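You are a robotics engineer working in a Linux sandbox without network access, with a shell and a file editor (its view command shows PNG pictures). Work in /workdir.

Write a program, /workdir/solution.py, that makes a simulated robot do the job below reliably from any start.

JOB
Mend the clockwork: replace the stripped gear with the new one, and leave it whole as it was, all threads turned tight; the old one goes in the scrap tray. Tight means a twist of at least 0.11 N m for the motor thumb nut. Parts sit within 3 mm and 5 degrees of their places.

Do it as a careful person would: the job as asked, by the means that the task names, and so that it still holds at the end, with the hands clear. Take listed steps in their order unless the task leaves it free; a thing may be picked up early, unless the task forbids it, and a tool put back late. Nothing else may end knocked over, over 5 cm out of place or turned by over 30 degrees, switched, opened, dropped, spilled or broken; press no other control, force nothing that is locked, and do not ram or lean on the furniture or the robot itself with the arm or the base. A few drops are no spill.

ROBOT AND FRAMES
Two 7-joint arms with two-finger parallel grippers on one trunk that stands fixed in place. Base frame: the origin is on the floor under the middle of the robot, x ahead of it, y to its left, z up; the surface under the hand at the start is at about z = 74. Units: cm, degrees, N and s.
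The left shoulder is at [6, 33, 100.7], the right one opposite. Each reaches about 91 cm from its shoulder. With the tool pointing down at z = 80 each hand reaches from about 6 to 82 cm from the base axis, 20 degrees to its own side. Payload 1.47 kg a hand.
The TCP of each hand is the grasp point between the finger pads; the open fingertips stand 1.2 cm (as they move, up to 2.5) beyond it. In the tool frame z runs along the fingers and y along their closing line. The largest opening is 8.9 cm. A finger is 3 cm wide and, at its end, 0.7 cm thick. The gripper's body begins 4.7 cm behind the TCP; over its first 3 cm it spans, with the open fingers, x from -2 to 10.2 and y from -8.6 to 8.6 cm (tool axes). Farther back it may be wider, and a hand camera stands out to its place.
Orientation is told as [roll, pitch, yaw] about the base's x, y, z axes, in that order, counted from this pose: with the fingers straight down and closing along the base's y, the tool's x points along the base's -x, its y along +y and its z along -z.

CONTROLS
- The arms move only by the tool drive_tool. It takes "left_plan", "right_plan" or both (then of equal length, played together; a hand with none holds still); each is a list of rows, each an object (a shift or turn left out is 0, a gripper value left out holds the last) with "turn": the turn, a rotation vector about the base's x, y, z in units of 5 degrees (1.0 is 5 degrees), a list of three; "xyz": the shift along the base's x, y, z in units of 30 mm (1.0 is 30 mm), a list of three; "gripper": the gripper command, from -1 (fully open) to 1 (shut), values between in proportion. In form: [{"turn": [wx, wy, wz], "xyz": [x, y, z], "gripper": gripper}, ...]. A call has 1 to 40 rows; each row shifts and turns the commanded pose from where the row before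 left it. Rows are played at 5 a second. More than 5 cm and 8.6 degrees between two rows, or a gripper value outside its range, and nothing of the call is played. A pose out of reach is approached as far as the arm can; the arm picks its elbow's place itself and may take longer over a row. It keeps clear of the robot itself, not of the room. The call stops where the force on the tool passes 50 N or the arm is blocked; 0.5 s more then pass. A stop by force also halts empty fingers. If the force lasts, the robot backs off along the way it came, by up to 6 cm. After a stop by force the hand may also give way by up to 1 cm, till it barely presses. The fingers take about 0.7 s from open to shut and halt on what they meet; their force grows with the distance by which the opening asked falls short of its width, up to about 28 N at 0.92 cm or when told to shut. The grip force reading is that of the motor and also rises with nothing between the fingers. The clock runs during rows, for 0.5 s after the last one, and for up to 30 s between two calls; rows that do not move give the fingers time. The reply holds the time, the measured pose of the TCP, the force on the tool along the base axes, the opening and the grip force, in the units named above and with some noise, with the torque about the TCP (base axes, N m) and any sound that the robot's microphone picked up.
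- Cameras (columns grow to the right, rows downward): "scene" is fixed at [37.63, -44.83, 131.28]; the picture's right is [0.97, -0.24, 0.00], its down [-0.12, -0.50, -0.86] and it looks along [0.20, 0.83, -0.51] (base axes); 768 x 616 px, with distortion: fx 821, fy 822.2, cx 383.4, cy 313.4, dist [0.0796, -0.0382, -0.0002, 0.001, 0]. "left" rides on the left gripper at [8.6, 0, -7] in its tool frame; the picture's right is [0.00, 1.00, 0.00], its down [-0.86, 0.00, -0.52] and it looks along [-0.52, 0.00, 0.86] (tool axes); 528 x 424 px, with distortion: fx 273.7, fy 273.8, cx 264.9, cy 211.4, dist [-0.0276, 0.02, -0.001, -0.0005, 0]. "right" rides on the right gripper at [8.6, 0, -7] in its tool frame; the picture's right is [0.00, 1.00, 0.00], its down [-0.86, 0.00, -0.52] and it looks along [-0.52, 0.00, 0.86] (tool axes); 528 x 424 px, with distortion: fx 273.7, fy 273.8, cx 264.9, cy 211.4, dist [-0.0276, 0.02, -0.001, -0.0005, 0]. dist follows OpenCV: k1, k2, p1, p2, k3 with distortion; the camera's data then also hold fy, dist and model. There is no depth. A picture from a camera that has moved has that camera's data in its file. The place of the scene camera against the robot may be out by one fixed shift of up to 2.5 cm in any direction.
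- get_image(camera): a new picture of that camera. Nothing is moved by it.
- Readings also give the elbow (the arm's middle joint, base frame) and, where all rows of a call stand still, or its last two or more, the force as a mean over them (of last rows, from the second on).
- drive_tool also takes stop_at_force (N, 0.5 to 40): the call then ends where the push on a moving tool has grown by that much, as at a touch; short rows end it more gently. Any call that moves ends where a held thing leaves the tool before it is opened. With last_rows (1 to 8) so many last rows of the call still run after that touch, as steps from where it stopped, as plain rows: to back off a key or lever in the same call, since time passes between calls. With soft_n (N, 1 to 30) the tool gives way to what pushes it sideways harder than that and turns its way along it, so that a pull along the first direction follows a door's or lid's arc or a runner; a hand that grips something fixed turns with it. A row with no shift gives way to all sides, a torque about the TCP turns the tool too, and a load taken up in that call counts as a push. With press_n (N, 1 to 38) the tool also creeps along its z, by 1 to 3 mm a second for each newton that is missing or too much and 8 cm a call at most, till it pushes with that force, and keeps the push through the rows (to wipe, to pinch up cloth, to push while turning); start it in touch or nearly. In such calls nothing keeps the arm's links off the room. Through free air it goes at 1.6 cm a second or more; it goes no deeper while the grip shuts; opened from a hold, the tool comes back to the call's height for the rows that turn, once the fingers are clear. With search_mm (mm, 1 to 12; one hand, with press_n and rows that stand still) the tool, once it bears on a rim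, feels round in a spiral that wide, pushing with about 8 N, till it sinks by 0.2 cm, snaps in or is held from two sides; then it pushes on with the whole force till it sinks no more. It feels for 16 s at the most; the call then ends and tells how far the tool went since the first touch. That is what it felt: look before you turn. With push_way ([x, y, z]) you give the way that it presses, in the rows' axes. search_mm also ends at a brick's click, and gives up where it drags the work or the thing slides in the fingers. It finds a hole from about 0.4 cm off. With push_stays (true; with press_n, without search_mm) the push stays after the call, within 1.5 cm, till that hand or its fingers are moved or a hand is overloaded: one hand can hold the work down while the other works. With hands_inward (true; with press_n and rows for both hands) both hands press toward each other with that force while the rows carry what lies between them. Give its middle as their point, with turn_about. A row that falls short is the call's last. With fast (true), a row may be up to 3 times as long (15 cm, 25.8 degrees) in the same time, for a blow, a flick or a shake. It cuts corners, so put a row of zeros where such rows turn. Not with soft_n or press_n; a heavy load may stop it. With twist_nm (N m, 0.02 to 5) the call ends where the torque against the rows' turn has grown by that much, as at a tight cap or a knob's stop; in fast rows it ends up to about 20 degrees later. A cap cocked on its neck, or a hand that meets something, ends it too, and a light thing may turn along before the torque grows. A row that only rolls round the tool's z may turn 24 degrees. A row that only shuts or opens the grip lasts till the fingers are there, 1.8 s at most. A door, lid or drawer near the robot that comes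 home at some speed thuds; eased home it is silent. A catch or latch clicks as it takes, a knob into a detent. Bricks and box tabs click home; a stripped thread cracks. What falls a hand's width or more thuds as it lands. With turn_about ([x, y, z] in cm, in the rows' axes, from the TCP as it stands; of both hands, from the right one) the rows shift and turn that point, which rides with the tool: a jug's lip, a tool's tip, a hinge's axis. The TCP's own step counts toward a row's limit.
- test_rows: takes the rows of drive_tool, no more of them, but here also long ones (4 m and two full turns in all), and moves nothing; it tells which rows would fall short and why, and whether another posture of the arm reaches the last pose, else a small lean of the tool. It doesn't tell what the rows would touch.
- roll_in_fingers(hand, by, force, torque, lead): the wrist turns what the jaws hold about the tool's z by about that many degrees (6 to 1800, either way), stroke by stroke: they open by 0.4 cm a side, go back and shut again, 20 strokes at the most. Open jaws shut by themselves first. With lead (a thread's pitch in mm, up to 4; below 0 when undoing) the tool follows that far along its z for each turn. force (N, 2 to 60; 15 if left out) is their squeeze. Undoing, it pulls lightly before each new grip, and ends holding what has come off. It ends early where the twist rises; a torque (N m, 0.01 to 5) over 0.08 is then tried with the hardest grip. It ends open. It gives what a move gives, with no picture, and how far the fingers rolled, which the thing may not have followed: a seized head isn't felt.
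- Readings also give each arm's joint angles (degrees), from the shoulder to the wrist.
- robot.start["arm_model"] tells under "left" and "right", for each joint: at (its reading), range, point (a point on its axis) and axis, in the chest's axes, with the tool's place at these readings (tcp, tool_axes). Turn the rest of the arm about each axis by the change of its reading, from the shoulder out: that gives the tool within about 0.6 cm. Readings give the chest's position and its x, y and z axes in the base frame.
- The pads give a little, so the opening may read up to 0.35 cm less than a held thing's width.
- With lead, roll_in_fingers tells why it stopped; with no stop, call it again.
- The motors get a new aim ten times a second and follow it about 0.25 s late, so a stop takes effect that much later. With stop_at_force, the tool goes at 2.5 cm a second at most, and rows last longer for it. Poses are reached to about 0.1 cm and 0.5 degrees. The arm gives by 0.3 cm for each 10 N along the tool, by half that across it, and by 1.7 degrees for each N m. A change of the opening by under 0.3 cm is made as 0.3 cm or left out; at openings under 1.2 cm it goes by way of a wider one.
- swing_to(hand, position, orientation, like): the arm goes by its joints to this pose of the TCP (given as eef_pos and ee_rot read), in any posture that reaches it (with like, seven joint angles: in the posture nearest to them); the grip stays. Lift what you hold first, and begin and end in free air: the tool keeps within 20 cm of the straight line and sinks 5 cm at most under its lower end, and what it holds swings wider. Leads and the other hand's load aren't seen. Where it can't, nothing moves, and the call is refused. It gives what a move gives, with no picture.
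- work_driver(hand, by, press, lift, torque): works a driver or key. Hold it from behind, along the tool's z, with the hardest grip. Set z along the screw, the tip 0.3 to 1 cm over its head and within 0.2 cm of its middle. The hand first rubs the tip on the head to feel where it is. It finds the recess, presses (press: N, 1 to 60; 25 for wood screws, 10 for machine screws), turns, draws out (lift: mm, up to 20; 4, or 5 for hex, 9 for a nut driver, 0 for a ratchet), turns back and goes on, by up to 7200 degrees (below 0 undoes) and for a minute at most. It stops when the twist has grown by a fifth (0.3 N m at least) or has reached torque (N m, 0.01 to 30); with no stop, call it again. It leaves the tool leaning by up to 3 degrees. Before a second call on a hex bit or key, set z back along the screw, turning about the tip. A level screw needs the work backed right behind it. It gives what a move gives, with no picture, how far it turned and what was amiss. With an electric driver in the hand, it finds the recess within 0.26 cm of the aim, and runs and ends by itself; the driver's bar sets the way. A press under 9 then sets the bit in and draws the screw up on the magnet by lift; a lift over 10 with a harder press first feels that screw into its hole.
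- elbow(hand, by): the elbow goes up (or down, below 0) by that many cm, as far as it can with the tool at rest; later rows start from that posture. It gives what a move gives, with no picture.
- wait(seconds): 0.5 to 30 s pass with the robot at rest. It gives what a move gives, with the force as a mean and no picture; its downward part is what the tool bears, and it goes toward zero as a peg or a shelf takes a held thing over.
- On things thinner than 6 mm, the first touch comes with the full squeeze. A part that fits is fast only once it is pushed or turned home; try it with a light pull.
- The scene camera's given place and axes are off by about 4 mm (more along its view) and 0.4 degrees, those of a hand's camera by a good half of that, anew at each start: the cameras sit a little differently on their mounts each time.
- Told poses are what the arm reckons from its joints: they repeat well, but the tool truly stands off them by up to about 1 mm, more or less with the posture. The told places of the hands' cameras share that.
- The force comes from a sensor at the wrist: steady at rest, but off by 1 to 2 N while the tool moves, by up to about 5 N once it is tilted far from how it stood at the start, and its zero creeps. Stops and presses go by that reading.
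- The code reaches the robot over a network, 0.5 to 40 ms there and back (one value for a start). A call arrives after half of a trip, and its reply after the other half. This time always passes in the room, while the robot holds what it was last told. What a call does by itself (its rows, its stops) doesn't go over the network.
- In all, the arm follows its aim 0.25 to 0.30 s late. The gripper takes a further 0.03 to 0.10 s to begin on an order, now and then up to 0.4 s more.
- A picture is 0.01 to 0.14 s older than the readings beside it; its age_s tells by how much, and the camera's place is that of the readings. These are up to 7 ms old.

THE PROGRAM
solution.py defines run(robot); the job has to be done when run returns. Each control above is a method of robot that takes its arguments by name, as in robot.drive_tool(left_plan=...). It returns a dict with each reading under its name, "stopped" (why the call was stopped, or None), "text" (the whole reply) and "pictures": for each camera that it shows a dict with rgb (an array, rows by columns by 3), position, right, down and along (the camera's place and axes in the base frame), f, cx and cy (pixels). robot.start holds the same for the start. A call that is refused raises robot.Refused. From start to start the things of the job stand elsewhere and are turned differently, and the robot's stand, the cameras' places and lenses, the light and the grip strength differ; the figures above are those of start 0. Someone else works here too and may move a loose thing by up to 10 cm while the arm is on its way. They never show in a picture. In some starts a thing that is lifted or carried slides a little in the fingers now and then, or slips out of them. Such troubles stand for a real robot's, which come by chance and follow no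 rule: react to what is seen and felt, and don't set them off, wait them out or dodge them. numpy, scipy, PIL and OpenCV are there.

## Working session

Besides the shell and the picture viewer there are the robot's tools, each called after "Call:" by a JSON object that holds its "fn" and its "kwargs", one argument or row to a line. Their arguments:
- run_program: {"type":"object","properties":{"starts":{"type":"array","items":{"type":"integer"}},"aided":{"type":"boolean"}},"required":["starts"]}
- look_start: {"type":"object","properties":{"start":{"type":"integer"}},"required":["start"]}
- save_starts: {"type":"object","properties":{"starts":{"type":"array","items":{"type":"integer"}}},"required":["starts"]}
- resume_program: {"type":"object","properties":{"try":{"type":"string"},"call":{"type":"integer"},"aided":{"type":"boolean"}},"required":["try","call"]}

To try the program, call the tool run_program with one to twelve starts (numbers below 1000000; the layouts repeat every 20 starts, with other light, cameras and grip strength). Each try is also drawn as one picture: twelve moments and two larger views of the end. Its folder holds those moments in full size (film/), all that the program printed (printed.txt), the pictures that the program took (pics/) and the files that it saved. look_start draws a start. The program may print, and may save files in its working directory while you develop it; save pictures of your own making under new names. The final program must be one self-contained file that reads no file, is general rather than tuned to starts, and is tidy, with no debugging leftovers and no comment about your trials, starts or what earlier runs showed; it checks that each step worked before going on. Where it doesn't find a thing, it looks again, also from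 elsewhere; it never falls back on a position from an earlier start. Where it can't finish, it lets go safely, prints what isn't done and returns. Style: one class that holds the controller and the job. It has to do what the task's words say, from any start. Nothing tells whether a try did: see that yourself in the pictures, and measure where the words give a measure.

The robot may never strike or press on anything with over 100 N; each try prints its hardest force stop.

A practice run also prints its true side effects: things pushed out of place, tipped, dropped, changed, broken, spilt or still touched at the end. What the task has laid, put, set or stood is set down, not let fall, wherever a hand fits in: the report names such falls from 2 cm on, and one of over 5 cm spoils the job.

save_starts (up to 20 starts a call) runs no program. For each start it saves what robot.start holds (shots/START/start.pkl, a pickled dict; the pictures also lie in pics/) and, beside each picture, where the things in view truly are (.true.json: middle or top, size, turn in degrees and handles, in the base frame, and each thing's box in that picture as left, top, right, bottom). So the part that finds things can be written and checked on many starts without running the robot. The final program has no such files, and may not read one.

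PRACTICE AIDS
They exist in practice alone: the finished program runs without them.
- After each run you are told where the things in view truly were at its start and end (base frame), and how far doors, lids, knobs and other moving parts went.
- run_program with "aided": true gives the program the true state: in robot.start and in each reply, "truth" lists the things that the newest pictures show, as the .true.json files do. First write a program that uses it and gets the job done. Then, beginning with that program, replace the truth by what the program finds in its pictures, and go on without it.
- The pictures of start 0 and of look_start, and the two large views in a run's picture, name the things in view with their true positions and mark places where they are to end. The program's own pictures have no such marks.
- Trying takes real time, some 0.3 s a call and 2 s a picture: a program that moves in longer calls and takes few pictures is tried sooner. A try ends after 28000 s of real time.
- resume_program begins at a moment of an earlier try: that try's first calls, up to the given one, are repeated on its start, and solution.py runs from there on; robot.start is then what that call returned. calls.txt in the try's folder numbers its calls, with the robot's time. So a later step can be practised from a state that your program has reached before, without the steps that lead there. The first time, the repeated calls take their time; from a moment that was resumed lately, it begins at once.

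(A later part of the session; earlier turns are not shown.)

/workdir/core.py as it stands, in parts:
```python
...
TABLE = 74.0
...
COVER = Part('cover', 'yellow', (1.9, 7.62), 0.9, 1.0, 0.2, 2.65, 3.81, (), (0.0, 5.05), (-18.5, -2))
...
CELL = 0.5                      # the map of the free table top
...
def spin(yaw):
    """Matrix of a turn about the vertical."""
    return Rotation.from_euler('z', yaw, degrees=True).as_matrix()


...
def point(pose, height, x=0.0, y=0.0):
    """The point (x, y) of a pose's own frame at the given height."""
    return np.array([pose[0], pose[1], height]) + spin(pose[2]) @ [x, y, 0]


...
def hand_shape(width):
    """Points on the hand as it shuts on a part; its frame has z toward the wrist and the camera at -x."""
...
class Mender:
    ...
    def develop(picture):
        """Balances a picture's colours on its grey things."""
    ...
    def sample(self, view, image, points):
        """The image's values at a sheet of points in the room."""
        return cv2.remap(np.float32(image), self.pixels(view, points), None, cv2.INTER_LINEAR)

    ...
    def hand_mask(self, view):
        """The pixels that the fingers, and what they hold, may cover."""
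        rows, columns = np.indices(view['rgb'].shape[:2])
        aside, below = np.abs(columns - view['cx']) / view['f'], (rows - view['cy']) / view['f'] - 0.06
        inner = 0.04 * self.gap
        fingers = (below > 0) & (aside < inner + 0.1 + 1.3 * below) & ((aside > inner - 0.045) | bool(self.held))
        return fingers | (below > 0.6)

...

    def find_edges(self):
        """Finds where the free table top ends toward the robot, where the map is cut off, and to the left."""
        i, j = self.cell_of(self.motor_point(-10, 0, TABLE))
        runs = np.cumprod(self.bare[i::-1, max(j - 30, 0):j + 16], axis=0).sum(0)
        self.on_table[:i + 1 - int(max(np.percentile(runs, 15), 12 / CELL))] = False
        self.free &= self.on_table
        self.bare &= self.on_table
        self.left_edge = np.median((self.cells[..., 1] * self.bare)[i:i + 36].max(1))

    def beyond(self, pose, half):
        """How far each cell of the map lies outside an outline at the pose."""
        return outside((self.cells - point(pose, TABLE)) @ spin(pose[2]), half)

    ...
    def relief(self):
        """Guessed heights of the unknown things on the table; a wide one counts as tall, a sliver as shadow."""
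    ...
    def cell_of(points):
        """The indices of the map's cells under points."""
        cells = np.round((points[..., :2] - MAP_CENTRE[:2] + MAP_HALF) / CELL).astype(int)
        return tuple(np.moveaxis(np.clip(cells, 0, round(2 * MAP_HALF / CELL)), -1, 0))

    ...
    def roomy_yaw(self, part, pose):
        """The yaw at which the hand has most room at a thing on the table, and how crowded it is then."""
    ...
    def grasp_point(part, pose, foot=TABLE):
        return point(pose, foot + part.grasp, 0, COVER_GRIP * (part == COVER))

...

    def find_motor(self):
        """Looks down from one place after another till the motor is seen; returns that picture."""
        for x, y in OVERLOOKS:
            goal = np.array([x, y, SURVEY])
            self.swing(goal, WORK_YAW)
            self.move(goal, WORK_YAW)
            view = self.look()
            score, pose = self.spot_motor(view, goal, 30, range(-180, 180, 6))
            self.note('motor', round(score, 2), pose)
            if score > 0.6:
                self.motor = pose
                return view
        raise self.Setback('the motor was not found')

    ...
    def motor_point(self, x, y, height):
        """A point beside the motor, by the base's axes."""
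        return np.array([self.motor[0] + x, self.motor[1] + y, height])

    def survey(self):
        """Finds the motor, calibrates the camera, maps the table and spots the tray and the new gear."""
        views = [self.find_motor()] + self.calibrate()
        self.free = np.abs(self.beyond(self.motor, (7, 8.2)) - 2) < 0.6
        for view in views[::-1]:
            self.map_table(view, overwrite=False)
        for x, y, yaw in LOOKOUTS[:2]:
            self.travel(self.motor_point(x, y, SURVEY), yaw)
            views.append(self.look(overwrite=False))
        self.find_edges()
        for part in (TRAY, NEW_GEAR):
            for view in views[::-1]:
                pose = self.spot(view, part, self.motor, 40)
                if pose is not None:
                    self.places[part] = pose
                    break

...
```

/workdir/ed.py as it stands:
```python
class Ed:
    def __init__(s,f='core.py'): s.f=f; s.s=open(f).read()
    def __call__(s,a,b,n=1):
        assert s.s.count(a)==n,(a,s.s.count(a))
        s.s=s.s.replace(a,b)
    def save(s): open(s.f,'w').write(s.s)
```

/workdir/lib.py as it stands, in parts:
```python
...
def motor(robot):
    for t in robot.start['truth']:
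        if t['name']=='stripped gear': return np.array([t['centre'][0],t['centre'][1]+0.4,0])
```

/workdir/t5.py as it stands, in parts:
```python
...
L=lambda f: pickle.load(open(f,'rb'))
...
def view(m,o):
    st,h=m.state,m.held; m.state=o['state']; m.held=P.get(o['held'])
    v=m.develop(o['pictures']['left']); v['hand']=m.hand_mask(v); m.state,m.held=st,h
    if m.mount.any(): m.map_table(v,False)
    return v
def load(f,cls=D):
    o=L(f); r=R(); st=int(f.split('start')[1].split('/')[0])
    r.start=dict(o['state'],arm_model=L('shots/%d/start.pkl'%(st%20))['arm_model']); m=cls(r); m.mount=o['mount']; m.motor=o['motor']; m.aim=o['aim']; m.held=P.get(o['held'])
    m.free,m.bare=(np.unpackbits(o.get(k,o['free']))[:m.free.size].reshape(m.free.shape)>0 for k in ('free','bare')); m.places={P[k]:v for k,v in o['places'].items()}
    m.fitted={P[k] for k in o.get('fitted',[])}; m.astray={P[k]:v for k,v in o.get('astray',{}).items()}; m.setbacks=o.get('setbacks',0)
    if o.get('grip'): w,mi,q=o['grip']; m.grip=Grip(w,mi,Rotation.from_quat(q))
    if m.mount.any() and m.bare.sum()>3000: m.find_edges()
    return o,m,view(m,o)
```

Call:
{"fn": "run_program", "kwargs": {
  "starts": [510,551],
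  "aided": true
}}

```text
start 510: the program ran to its end; ended at 701 s after 421 calls; force stops 0; side effects: none; picture: runs/040_start510/film.png
truly, at the start (base frame, cm): red spring barrel middle [69.1, 14.2, 77.5], turned -90.0 degrees; steel double gear middle [65.3, 14.2, 78.5], turned -90.0 degrees; new gear middle [70.2, -0.9, 75.1], turned 4.0 degrees; yellow motor cover middle [65.3, 11.6, 79.6], turned -90.0 degrees; motor winder middle [69.1, 14.2, 80.5], turned -90.0 degrees; motor thumb nut middle [65.3, 17.8, 80.8], turned -90.0 degrees; motor thumb nut middle [65.3, 5.4, 80.8], turned -90.0 degrees; stripped gear middle [65.3, 11.2, 78.8], turned -90.0 degrees; scrap tray top [55.8, 31.4, 74.4], turned 69.0 degrees; scrap tray middle [55.8, 31.4, 75.1], turned 69.0 degrees; red buffer beam middle [47.8, -14.0, 74.5], turned -90.0 degrees; red buffer beam middle [47.8, -20.5, 74.5], turned -90.0 degrees; green boiler middle [55.8, -17.7, 76.3], turned -90.0 degrees; steel whistle middle [47.8, -27.5, 75.2], turned -90.0 degrees; boiler collar middle [63.3, -14.5, 74.4], turned -90.0 degrees; white lantern middle [47.8, -32.5, 75.1], turned -90.0 degrees
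truly, at the end (base frame, cm): red spring barrel middle [69.1, 14.3, 77.5], turned -90.0 degrees; steel double gear middle [65.2, 14.3, 78.5], turned -90.0 degrees; new gear middle [65.2, 11.3, 78.8], turned 145.0 degrees; yellow motor cover middle [65.3, 11.8, 79.6], turned -90.0 degrees; motor winder middle [69.0, 14.3, 80.5], turned -90.0 degrees; motor thumb nut middle [65.2, 17.9, 80.8], turned 97.0 degrees; motor thumb nut middle [65.3, 5.5, 80.8], turned 107.0 degrees; stripped gear middle [56.0, 31.4, 75.5], turned -84.0 degrees; scrap tray top [55.8, 31.4, 74.4], turned 69.0 degrees; scrap tray middle [55.8, 31.4, 75.1], turned 69.0 degrees; motor base middle [65.2, 11.7, 77.7], turned -90.0 degrees; engine frame middle [50.3, -46.5, 78.5], turned -90.0 degrees; roof screw middle [54.8, -63.9, 75.2], turned -90.0 degrees; roof screw middle [54.8, -67.1, 75.2], turned -90.0 degrees; white lantern middle [47.8, -32.5, 75.1], turned -90.0 degrees; screw stand middle [54.8, -65.5, 74.5], turned -90.0 degrees
the new gear stands in an awkward place
The clockwork is mended.

start 551: the program ran to its end; ended at 695 s after 416 calls; force stops 0; side effects: none; picture: runs/040_start551/film.png
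truly, at the start (base frame, cm): red spring barrel middle [59.1, 19.2, 77.5], turned -90.0 degrees; steel double gear middle [55.3, 19.2, 78.5], turned -90.0 degrees; new gear middle [60.2, 34.5, 75.1], turned 115.0 degrees; green governor middle [55.3, 13.3, 79.0], turned -90.0 degrees; yellow motor cover middle [55.3, 16.6, 79.6], turned -90.0 degrees; motor winder middle [59.1, 19.2, 80.5], turned -90.0 degrees; motor thumb nut middle [55.3, 22.8, 80.8], turned -90.0 degrees; motor thumb nut middle [55.3, 10.4, 80.8], turned -90.0 degrees; stripped gear middle [55.3, 16.2, 78.8], turned -90.0 degrees; scrap tray top [41.8, 32.0, 74.4], turned -90.0 degrees; red buffer beam middle [37.8, -9.0, 74.5], turned -90.0 degrees; green boiler middle [45.8, -12.7, 76.3], turned -90.0 degrees; red buffer beam middle [37.8, -15.5, 74.5], turned -90.0 degrees; scrap tray middle [41.8, 32.0, 75.1], turned -90.0 degrees; boiler collar middle [53.3, -9.5, 74.4], turned -90.0 degrees; steel whistle middle [37.8, -22.5, 75.2], turned -90.0 degrees
truly, at the end (base frame, cm): red spring barrel middle [59.1, 19.2, 77.5], turned -90.0 degrees; steel double gear middle [55.3, 19.1, 78.5], turned -90.0 degrees; new gear middle [55.4, 16.1, 78.8], turned 115.0 degrees; green governor middle [55.3, 13.3, 79.0], turned -91.0 degrees; yellow motor cover middle [55.3, 16.5, 79.6], turned -90.0 degrees; motor winder middle [59.1, 19.2, 80.5], turned -90.0 degrees; motor thumb nut middle [55.3, 22.7, 80.8], turned 98.0 degrees; motor thumb nut middle [55.4, 10.3, 80.8], turned 114.0 degrees; stripped gear middle [41.9, 32.3, 75.5], turned -90.0 degrees; scrap tray top [41.8, 32.0, 74.4], turned -90.0 degrees; scrap tray middle [41.8, 32.0, 75.1], turned -90.0 degrees; motor base middle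 [55.3, 16.5, 77.7], turned -90.0 degrees; engine frame middle [40.3, -41.5, 78.5], turned -90.0 degrees; roof screw middle [44.8, -58.9, 75.2], turned -90.0 degrees; roof screw middle [44.8, -62.1, 75.2], turned -90.0 degrees; screw stand middle [44.8, -60.5, 74.5], turned -90.0 degrees
the jaws shut to 0.72 cm on the second thumb nut
The clockwork is mended.
```

```bash
cd /workdir && cp final_v1.py solution.py; grep -n -B3 "SETBACK" runs/040_*/log.txt | cut -c1-150
```

```text
runs/040_start510/log.txt-202-#186 move/cross/travel 318.4 [70.31, -0.74, 86.58] [7.6, -3.8, -90.1] F [-0.1, 0.2, 0.6] T -0.02 g 2.52 0.0 el 15 j7 103
runs/040_start510/log.txt-203-#187 PIC 15 find/pick_up/fit
runs/040_start510/log.txt-204-   > spot new gear 0.92 [70.29 -0.91  0.  ]
runs/040_start510/log.txt:205:   > SETBACK the new gear stands in an awkward place
--
runs/040_start551/log.txt-372-#334 move/lower/grasp 546.5 [47.42, 2.52, 76.76] [0.1, 0.1, -90.2] F [0.1, 0.2, 0.1] T -0.01 g 3.08 0.0 el 10 j7 91  
runs/040_start551/log.txt-373-#335 set_jaws/close_on/grasp 547.4 [47.42, 2.52, 76.77] [0.1, 0.1, -90.2] F [0.1, 0.2, -0.1] T -0.01 g 0.72 0.0 el 10 j7
runs/040_start551/log.txt-374-#336 set_jaws/close_on/grasp 548.4 [47.42, 2.52, 76.77] [0.1, 0.1, -90.2] F [0.1, 0.1, 0.0] T -0.01 g 3.04 0.1 el 10 j7 
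runs/040_start551/log.txt:375:   > SETBACK the jaws shut to 0.72 cm on the second thumb nut
```

```bash
cd /workdir && cat > t16.py <<'EOF'
from t5 import *
import re
tiles=[]
for d in sorted(glob.glob('runs/040_*')+glob.glob('runs/036_*')):
    log=open(d+'/log.txt').read()
    for n in re.findall(r'PIC (\d+) find/pick_up/fit\n   > spot cover',log)[:1]:
        f=glob.glob('%s/%03d_*.pkl'%(d,int(n)))[0]
        o,m,v=load(f); pose=m.places[COVER]
        m.free=np.unpackbits(o['free'])[:m.free.size].reshape(m.free.shape)>0
        yaw,c=m.roomy_yaw(COVER,pose)
        edge=m.cells[m.on_table][:,0].min()
        print(d,'rel',(pose-m.motor).round(1),'edge',round(edge-m.motor[0],1),'crowding',round(c,3))
        if len(tiles)<4:
            im=np.dstack([np.uint8(m.free)*120]*3); im[...,2]+=np.uint8(np.clip(m.relief()*60,0,130)); im[m.beyond(pose,COVER.half)<0]=(0,220,220)
            im[m.cell_of(m.grasp_point(COVER,pose)+hand_shape(COVER.width)[:45]@spin(yaw).T)]=(255,0,0)
            im[m.cell_of(m.grasp_point(COVER,pose)+(hand_shape(COVER.width)[:45]*[1,-1,1])@spin(yaw).T)]=(255,0,0)
            i,j=m.cell_of(point(pose,0)); tiles.append(cv2.resize(im[i-25:i+25,j-30:j+30][::-1,::-1],None,fx=6,fy=6,interpolation=0))
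cv2.imwrite('v/maps.png',np.hstack(tiles))
EOF
python3 t16.py
```

```text
runs/036_start1 rel [-18.5  -2.    0. ] edge -25.3 crowding 0.0
runs/036_start13 rel [-18.4  -1.9   0.2] edge -25.2 crowding 0.0
runs/036_start14 rel [-18.4  -2.1  -0.3] edge -26.4 crowding 0.0
runs/036_start16 rel [-18.5  -2.    0.3] edge -25.2 crowding 0.0
runs/036_start17 rel [-18.4  -2.    0.4] edge -25.2 crowding 0.0
runs/036_start2 rel [-18.6  -2.   -0.1] edge -24.8 crowding 0.0
runs/036_start3 rel [-18.5  -2.   -0.5] edge -25.3 crowding 0.0
runs/036_start4 rel [-18.6  -1.9  -0.2] edge -25.4 crowding 0.0
runs/036_start6 rel [-18.6  -2.1  -0.6] edge -25.0 crowding 0.0
runs/036_start7 rel [-18.5  -2.   -0.4] edge -25.3 crowding 0.0
runs/036_start8 rel [-18.5  -2.1   0.1] edge -34.3 crowding 0.0
runs/036_start9 rel [-18.5  -2.1  -0.1] edge -25.3 crowding 0.0
runs/040_start510 rel [-18.4  -2.1  -0. ] edge -34.2 crowding 0.0
runs/040_start551 rel [-18.5  -1.9  -0.1] edge -27.9 crowding 0.0
```

View /workdir/v/maps.png

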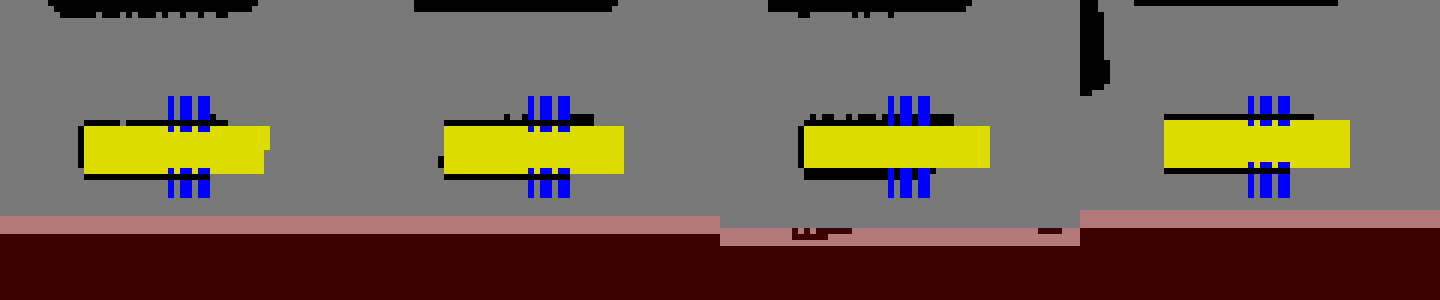

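```bash
cd /workdir && cat > t17.py <<'EOF'
from t5 import *
rows=[]
for d in ('runs/040_start510','runs/040_start551'):
    fs=sorted(glob.glob(d+'/*.pkl')); o,m,v=load(fs[8])
    a=[]
    m.on_table[:]=True; m.mount=o['mount']
    m.free=np.abs(m.beyond(m.motor,(7,8.2))-2)<0.6; m.bare=m.free.copy(); vs=[]
    for f in fs[5::-1]+fs[6:8]:
        vs.append(view(m,L(f)))
    im=np.dstack([np.uint8(m.free)*160]*3); i,j=m.cell_of(m.motor_point(-25.3,0,TABLE)); im[i,::3]=(0,0,255)
    a.append(cv2.resize(im[::-1,::-1],(318,318),interpolation=0))
    for v in vs:
        off=m.sample(v,v['table'],m.cells)[:i-3].sum(); v['off']=off
    print([int(v['off']) for v in vs])
    for v in sorted(vs,key=lambda v:-v['off'])[:3]:
        im=np.clip(v['rgb'][...,::-1]*1.1,0,255); im[...,1]+=40*v['table']; a.append(cv2.resize(np.uint8(np.clip(im,0,255)),(396,318)))
    rows.append(np.hstack(a))
cv2.imwrite('v/maps.png',np.vstack(rows))
EOF
python3 t17.py
```

```text
[245, 0, 0, 0, 0, 2258, 2423, 1700]
[0, 0, 58, 0, 0, 254, 2036, 794]
```

View /workdir/v/maps.png

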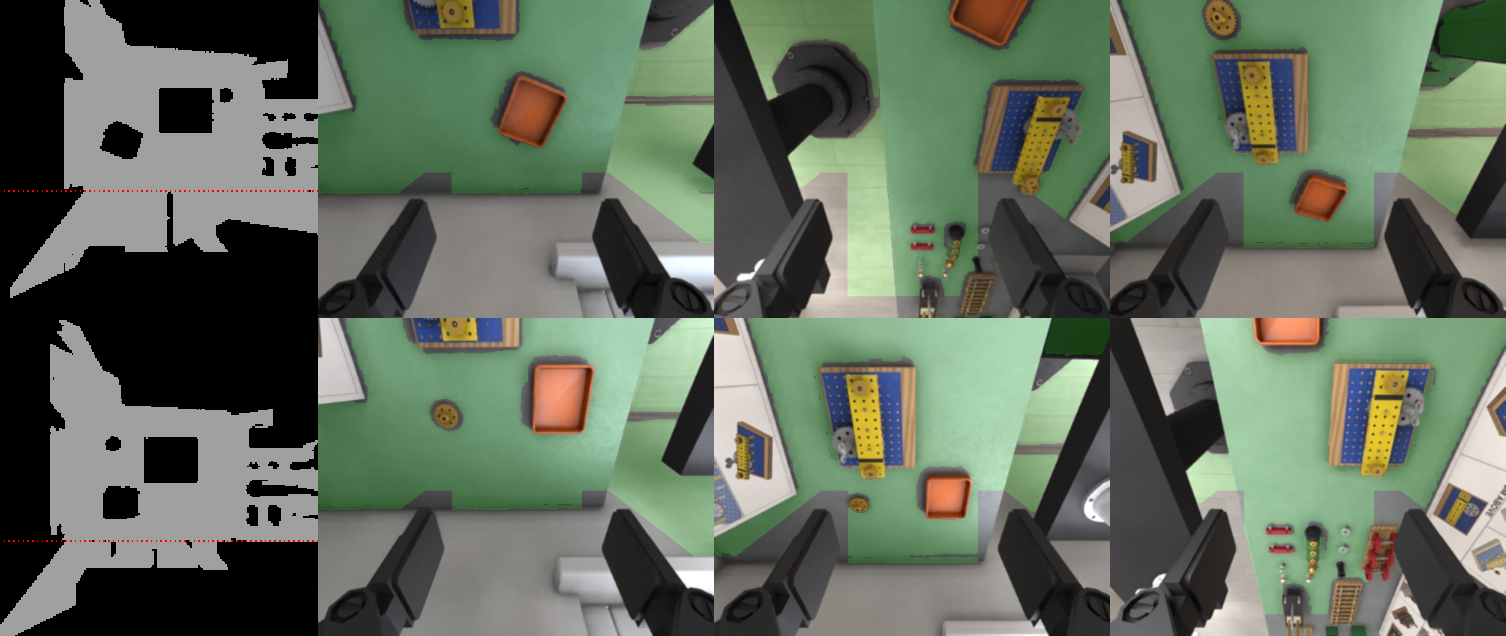

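```bash
cd /workdir && cat > t18.py <<'EOF'
from t5 import *
def edge(self,views):
    i, j = self.cell_of(self.motor_point(-10, 0, TABLE))
    strip, steps, seen = self.cells[:i, max(j - 30, 0):j + 30], 0, 30
    for view in views:
        visible = self.sample(view, ~view['hand'], strip) > 0.99
        level = self.sample(view, np.log(view['hsv'][..., 2]), strip)
        visible = visible[2:] & visible[:-2]
        steps += (visible & (np.abs(level[2:] - level[:-2]) > 0.08)).sum(1)
        seen += visible.sum(1)
    sh=steps/seen; k=np.argmax(sh); o=sh.copy(); o[max(k-3,0):k+4]=0
    return round(self.cells[k+1,0,0]-self.motor[0],1), sh[k].round(2), o.max().round(2), round(self.cells[o.argmax()+1,0,0]-self.motor[0],1)
for d in sorted(glob.glob('runs/0[1-4]*')):
    fs=sorted(glob.glob(d+'/*.pkl'))
    if len(fs)<9 or 'find_motor' not in fs[0] or 'survey' not in fs[7] or 'survey' in fs[8]: continue
    try: o,m,v=load(fs[8])
    except Exception as e: continue
    old=m.cells[m.on_table][:,0].min()-m.motor[0]
    vs=[]
    for f in fs[:8]:
        oo=L(f); m.state=oo['state']; v=m.develop(oo['pictures']['left']); v['hand']=m.hand_mask(v); vs.append(v)
    print(d[5:],round(old,1),*edge(m,vs),round(m.left_edge-m.motor[1],1),end=' | ')
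EOF
python3 t18.py
```

```text
011_start10 -34.7 -25.2 0.83 0.66 -48.7 37.4 | 011_start18 -25.2 -38.7 0.84 0.8 -25.2 38.4 | 011_start3 -24.8 -25.3 0.89 0.87 -28.8 38.4 | 011_start9 -25.2 -25.2 0.89 0.87 -28.7 38.4 | 012_start20 -34.8 -25.3 0.67 0.66 -49.3 37.9 | 012_start21 -24.8 -38.8 0.83 0.73 -25.3 38.4 | 012_start22 -24.8 -25.3 0.89 0.86 -28.8 38.4 | 012_start24 -24.8 -25.3 0.77 0.72 -38.8 38.3 | 012_start25 -24.8 -38.8 0.83 0.73 -25.3 38.4 | 012_start26 -25.2 -39.2 0.83 0.83 -25.2 38.4 | 012_start27 -25.2 -38.7 0.84 0.83 -25.2 38.4 | 012_start28 -34.3 -25.3 0.7 0.68 -48.8 38.7 | 012_start29 -24.8 -25.3 0.88 0.87 -28.8 38.2 | 012_start31 -27.8 -25.3 0.84 0.73 -38.8 38.4 | 012_start32 -24.9 -25.4 0.88 0.86 -28.9 37.8 | 012_start33 -25.3 -25.3 0.89 0.86 -28.8 38.4 | 015_start22 -25.3 -25.3 0.89 0.86 -28.8 38.4 | 015_start24 -24.8 -25.3 0.76 0.72 -38.8 38.4 | 015_start27 -25.2 -38.7 0.84 0.84 -25.2 38.4 | 015_start28 -34.3 -25.3 0.73 0.67 -48.8 38.3 | 019_start40 -34.8 -25.3 0.74 0.67 -48.8 38.5 | 019_start42 -24.8 -25.3 0.89 0.86 -28.8 38.3 | 019_start44 -24.9 -38.4 0.82 0.72 -25.4 38.4 | 019_start49 -25.2 -25.2 0.89 0.87 -28.7 38.3 | 019_start51 -25.3 -38.8 0.82 0.72 -25.3 38.8 | 019_start56 -25.3 -25.3 0.89 0.87 -28.8 38.4 | 022_start14 -29.4 -25.4 0.74 0.66 -48.9 38.4 | 022_start15 -25.3 -33.8 0.85 0.74 -25.3 38.0 | 022_start17 -25.2 -25.2 0.87 0.86 -33.7 38.4 | 022_start19 -25.3 -25.3 0.88 0.86 -28.8 38.4 | 022_start49 -25.2 -25.2 0.89 0.87 -28.7 38.8 | 022_start51 -25.3 -38.8 0.82 0.69 -25.3 38.3 | 022_start56 -25.3 -25.3 0.89 0.87 -28.8 38.4 | 023_start0 -34.8 -25.3 0.77 0.67 -49.3 37.9 | 023_start1 -25.3 -25.3 0.77 0.76 -38.8 38.4 | 023_start16 -25.3 -25.3 0.89 0.87 -28.8 38.4 | 023_start2 -24.8 -25.3 0.89 0.86 -28.8 38.4 | 023_start25 -24.8 -38.8 0.83 0.73 -25.3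 37.9 | 023_start26 -25.2 -25.2 0.84 0.82 -38.7 37.9 | 023_start27 -25.2 -38.7 0.84 0.84 -25.2 38.1 | 023_start29 -24.8 -25.3 0.88 0.86 -28.8 38.4 | 023_start3 -24.8 -25.3 0.89 0.87 -28.8 38.4 | 023_start4 -25.3 -38.8 0.72 0.64 -25.3 38.5 | 023_start56 -25.3 -25.3 0.89 0.87 -28.8 36.9 | 023_start9 -25.3 -25.3 0.89 0.87 -28.8 36.9 | 026_start10 -27.3 -25.3 0.8 0.67 -48.8 38.4 | 026_start11 -25.3 -25.3 0.74 0.74 -38.8 38.3 | 026_start12 -24.8 -25.3 0.88 0.87 -28.8 38.4 | 026_start13 -25.3 -25.3 0.89 0.86 -28.8 37.0 | 026_start18 -25.3 -38.8 0.83 0.79 -25.3 38.4 | 026_start29 -24.8 -25.3 0.88 0.86 -28.8 38.4 | 026_start5 -25.3 -25.3 0.84 0.83 -38.8 38.4 | 026_start56 -25.3 -25.3 0.89 0.87 -28.8 38.4 | 026_start6 -24.9 -25.4 0.85 0.83 -38.4 38.4 | 026_start7 -25.3 -38.8 0.83 0.76 -25.3 38.4 | 026_start8 -34.3 -25.3 0.81 0.66 -48.8 38.4 | 026_start9 -25.3 -25.3 0.89 0.87 -28.8 37.9 | 036_start1 -25.3 -38.8 0.77 0.74 -25.3 37.9 | 036_start13 -25.3 -25.3 0.89 0.87 -28.8 38.4 | 036_start14 -26.4 -25.4 0.74 0.67 -48.9 38.4 | 036_start16 -25.3 -25.3 0.89 0.87 -28.8 36.9 | 036_start17 -25.2 -25.2 0.86 0.86 -33.7 38.4 | 036_start2 -24.8 -25.3 0.89 0.86 -28.8 38.9 | 036_start3 -25.3 -25.3 0.89 0.87 -28.8 38.4 | 036_start4 -25.3 -38.8 0.72 0.66 -34.3 38.0 | 036_start6 -24.9 -25.4 0.85 0.82 -38.4 38.4 | 036_start7 -25.3 -38.8 0.83 0.77 -25.3 38.4 | 036_start8 -34.3 -25.3 0.79 0.67 -48.8 38.9 | 036_start9 -25.3 -25.3 0.89 0.87 -28.8 36.9 | 040_start510 -34.3 -25.3 0.79 0.66 -48.8 38.3 | 040_start551 -27.8 -25.3 0.8 0.74 -38.8 37.9 | 
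```

```bash
cd /workdir && python3 - <<'EOF'
from ed import Ed
rep=Ed()
rep('''    def find_edges(self):
        """Finds where the free table top ends toward the robot, where the map is cut off, and to the left."""
        i, j = self.cell_of(self.motor_point(-10, 0, TABLE))
        runs = np.cumprod(self.bare[i::-1, max(j - 30, 0):j + 16], axis=0).sum(0)
        self.on_table[:i + 1 - int(max(np.percentile(runs, 15), 12 / CELL))] = False
        self.free &= self.on_table
''','''    def find_edges(self, views):
        """Cuts the map off at the table's near edge, the first line that most views show, and finds its left edge."""
        i, j = self.cell_of(self.motor_point(-10, 0, TABLE))
        strip, steps, seen = self.cells[:i, max(j - 30, 0):j + 30], 0, 30
        for view in views:
            level = self.sample(view, np.log(view['hsv'][..., 2]), strip)
            visible = self.sample(view, ~view['hand'], strip) > 0.99
            visible = visible[2:] & visible[:-2]
            steps += (visible & (np.abs(level[2:] - level[:-2]) > 0.08)).sum(1)
            seen += visible.sum(1)
        agreement = steps / seen
        self.on_table[:np.flatnonzero(agreement >= 0.65 * agreement.max())[-1] + 1] = False
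        self.free &= self.on_table
''')
rep("        self.find_edges()\n","        self.find_edges(views)\n")
rep.save()
s=open('t5.py').read().replace("m.find_edges()","old_edges(m)").replace("def load(",'''def old_edges(m):
    i,j=m.cell_of(m.motor_point(-10,0,TABLE)); m.on_table=m.cells[...,0]>m.motor[0]-25.4
    m.free&=m.on_table; m.bare&=m.on_table; m.left_edge=np.median((m.cells[...,1]*m.bare)[i:i+36].max(1))
def load(''')
open('t5.py','w').write(s)
s=open('mk.py').read().replace("    m.find_edges()\n","    i,j=m.cell_of(m.motor_point(-10,0,TABLE)); m.on_table=m.cells[...,0]>m.motor[0]-25.4; m.free&=m.on_table; m.bare&=m.on_table; m.left_edge=np.median((m.cells[...,1]*m.bare)[i:i+36].max(1))\n")
open('mk.py','w').write(s)
EOF
cat > t18.py <<'EOF'
from t5 import *
res=[]
for d in sorted(glob.glob('runs/0[1-4]*')):
    fs=sorted(glob.glob(d+'/*.pkl'))
    if len(fs)<9 or 'find_motor' not in fs[0] or 'survey' not in fs[7] or 'survey' in fs[8]: continue
    o,m,v=load(fs[8]); m.on_table[:]=True; vs=[]
    for f in fs[:8]:
        oo=L(f); m.state=oo['state']; v=m.develop(oo['pictures']['left']); v['hand']=m.hand_mask(v); vs.append(v)
    m.find_edges(vs); res.append(round(m.cells[m.on_table][:,0].min()-m.motor[0],1))
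print(len(res),np.unique(res,return_counts=True))
EOF
python3 t18.py
```

```text
71 (array([-25.3, -25.2, -24.9, -24.8, -24.7]), array([23, 11,  6, 30,  1]))
```

```bash
cd /workdir && python3 build.py && cp solution.py final_v2.py && cp core.py core_v6.py
```

```text
once: ['__init__']
1515 lines; undocumented: ['__init__', 'errors', 'overlap', 'refine']
```

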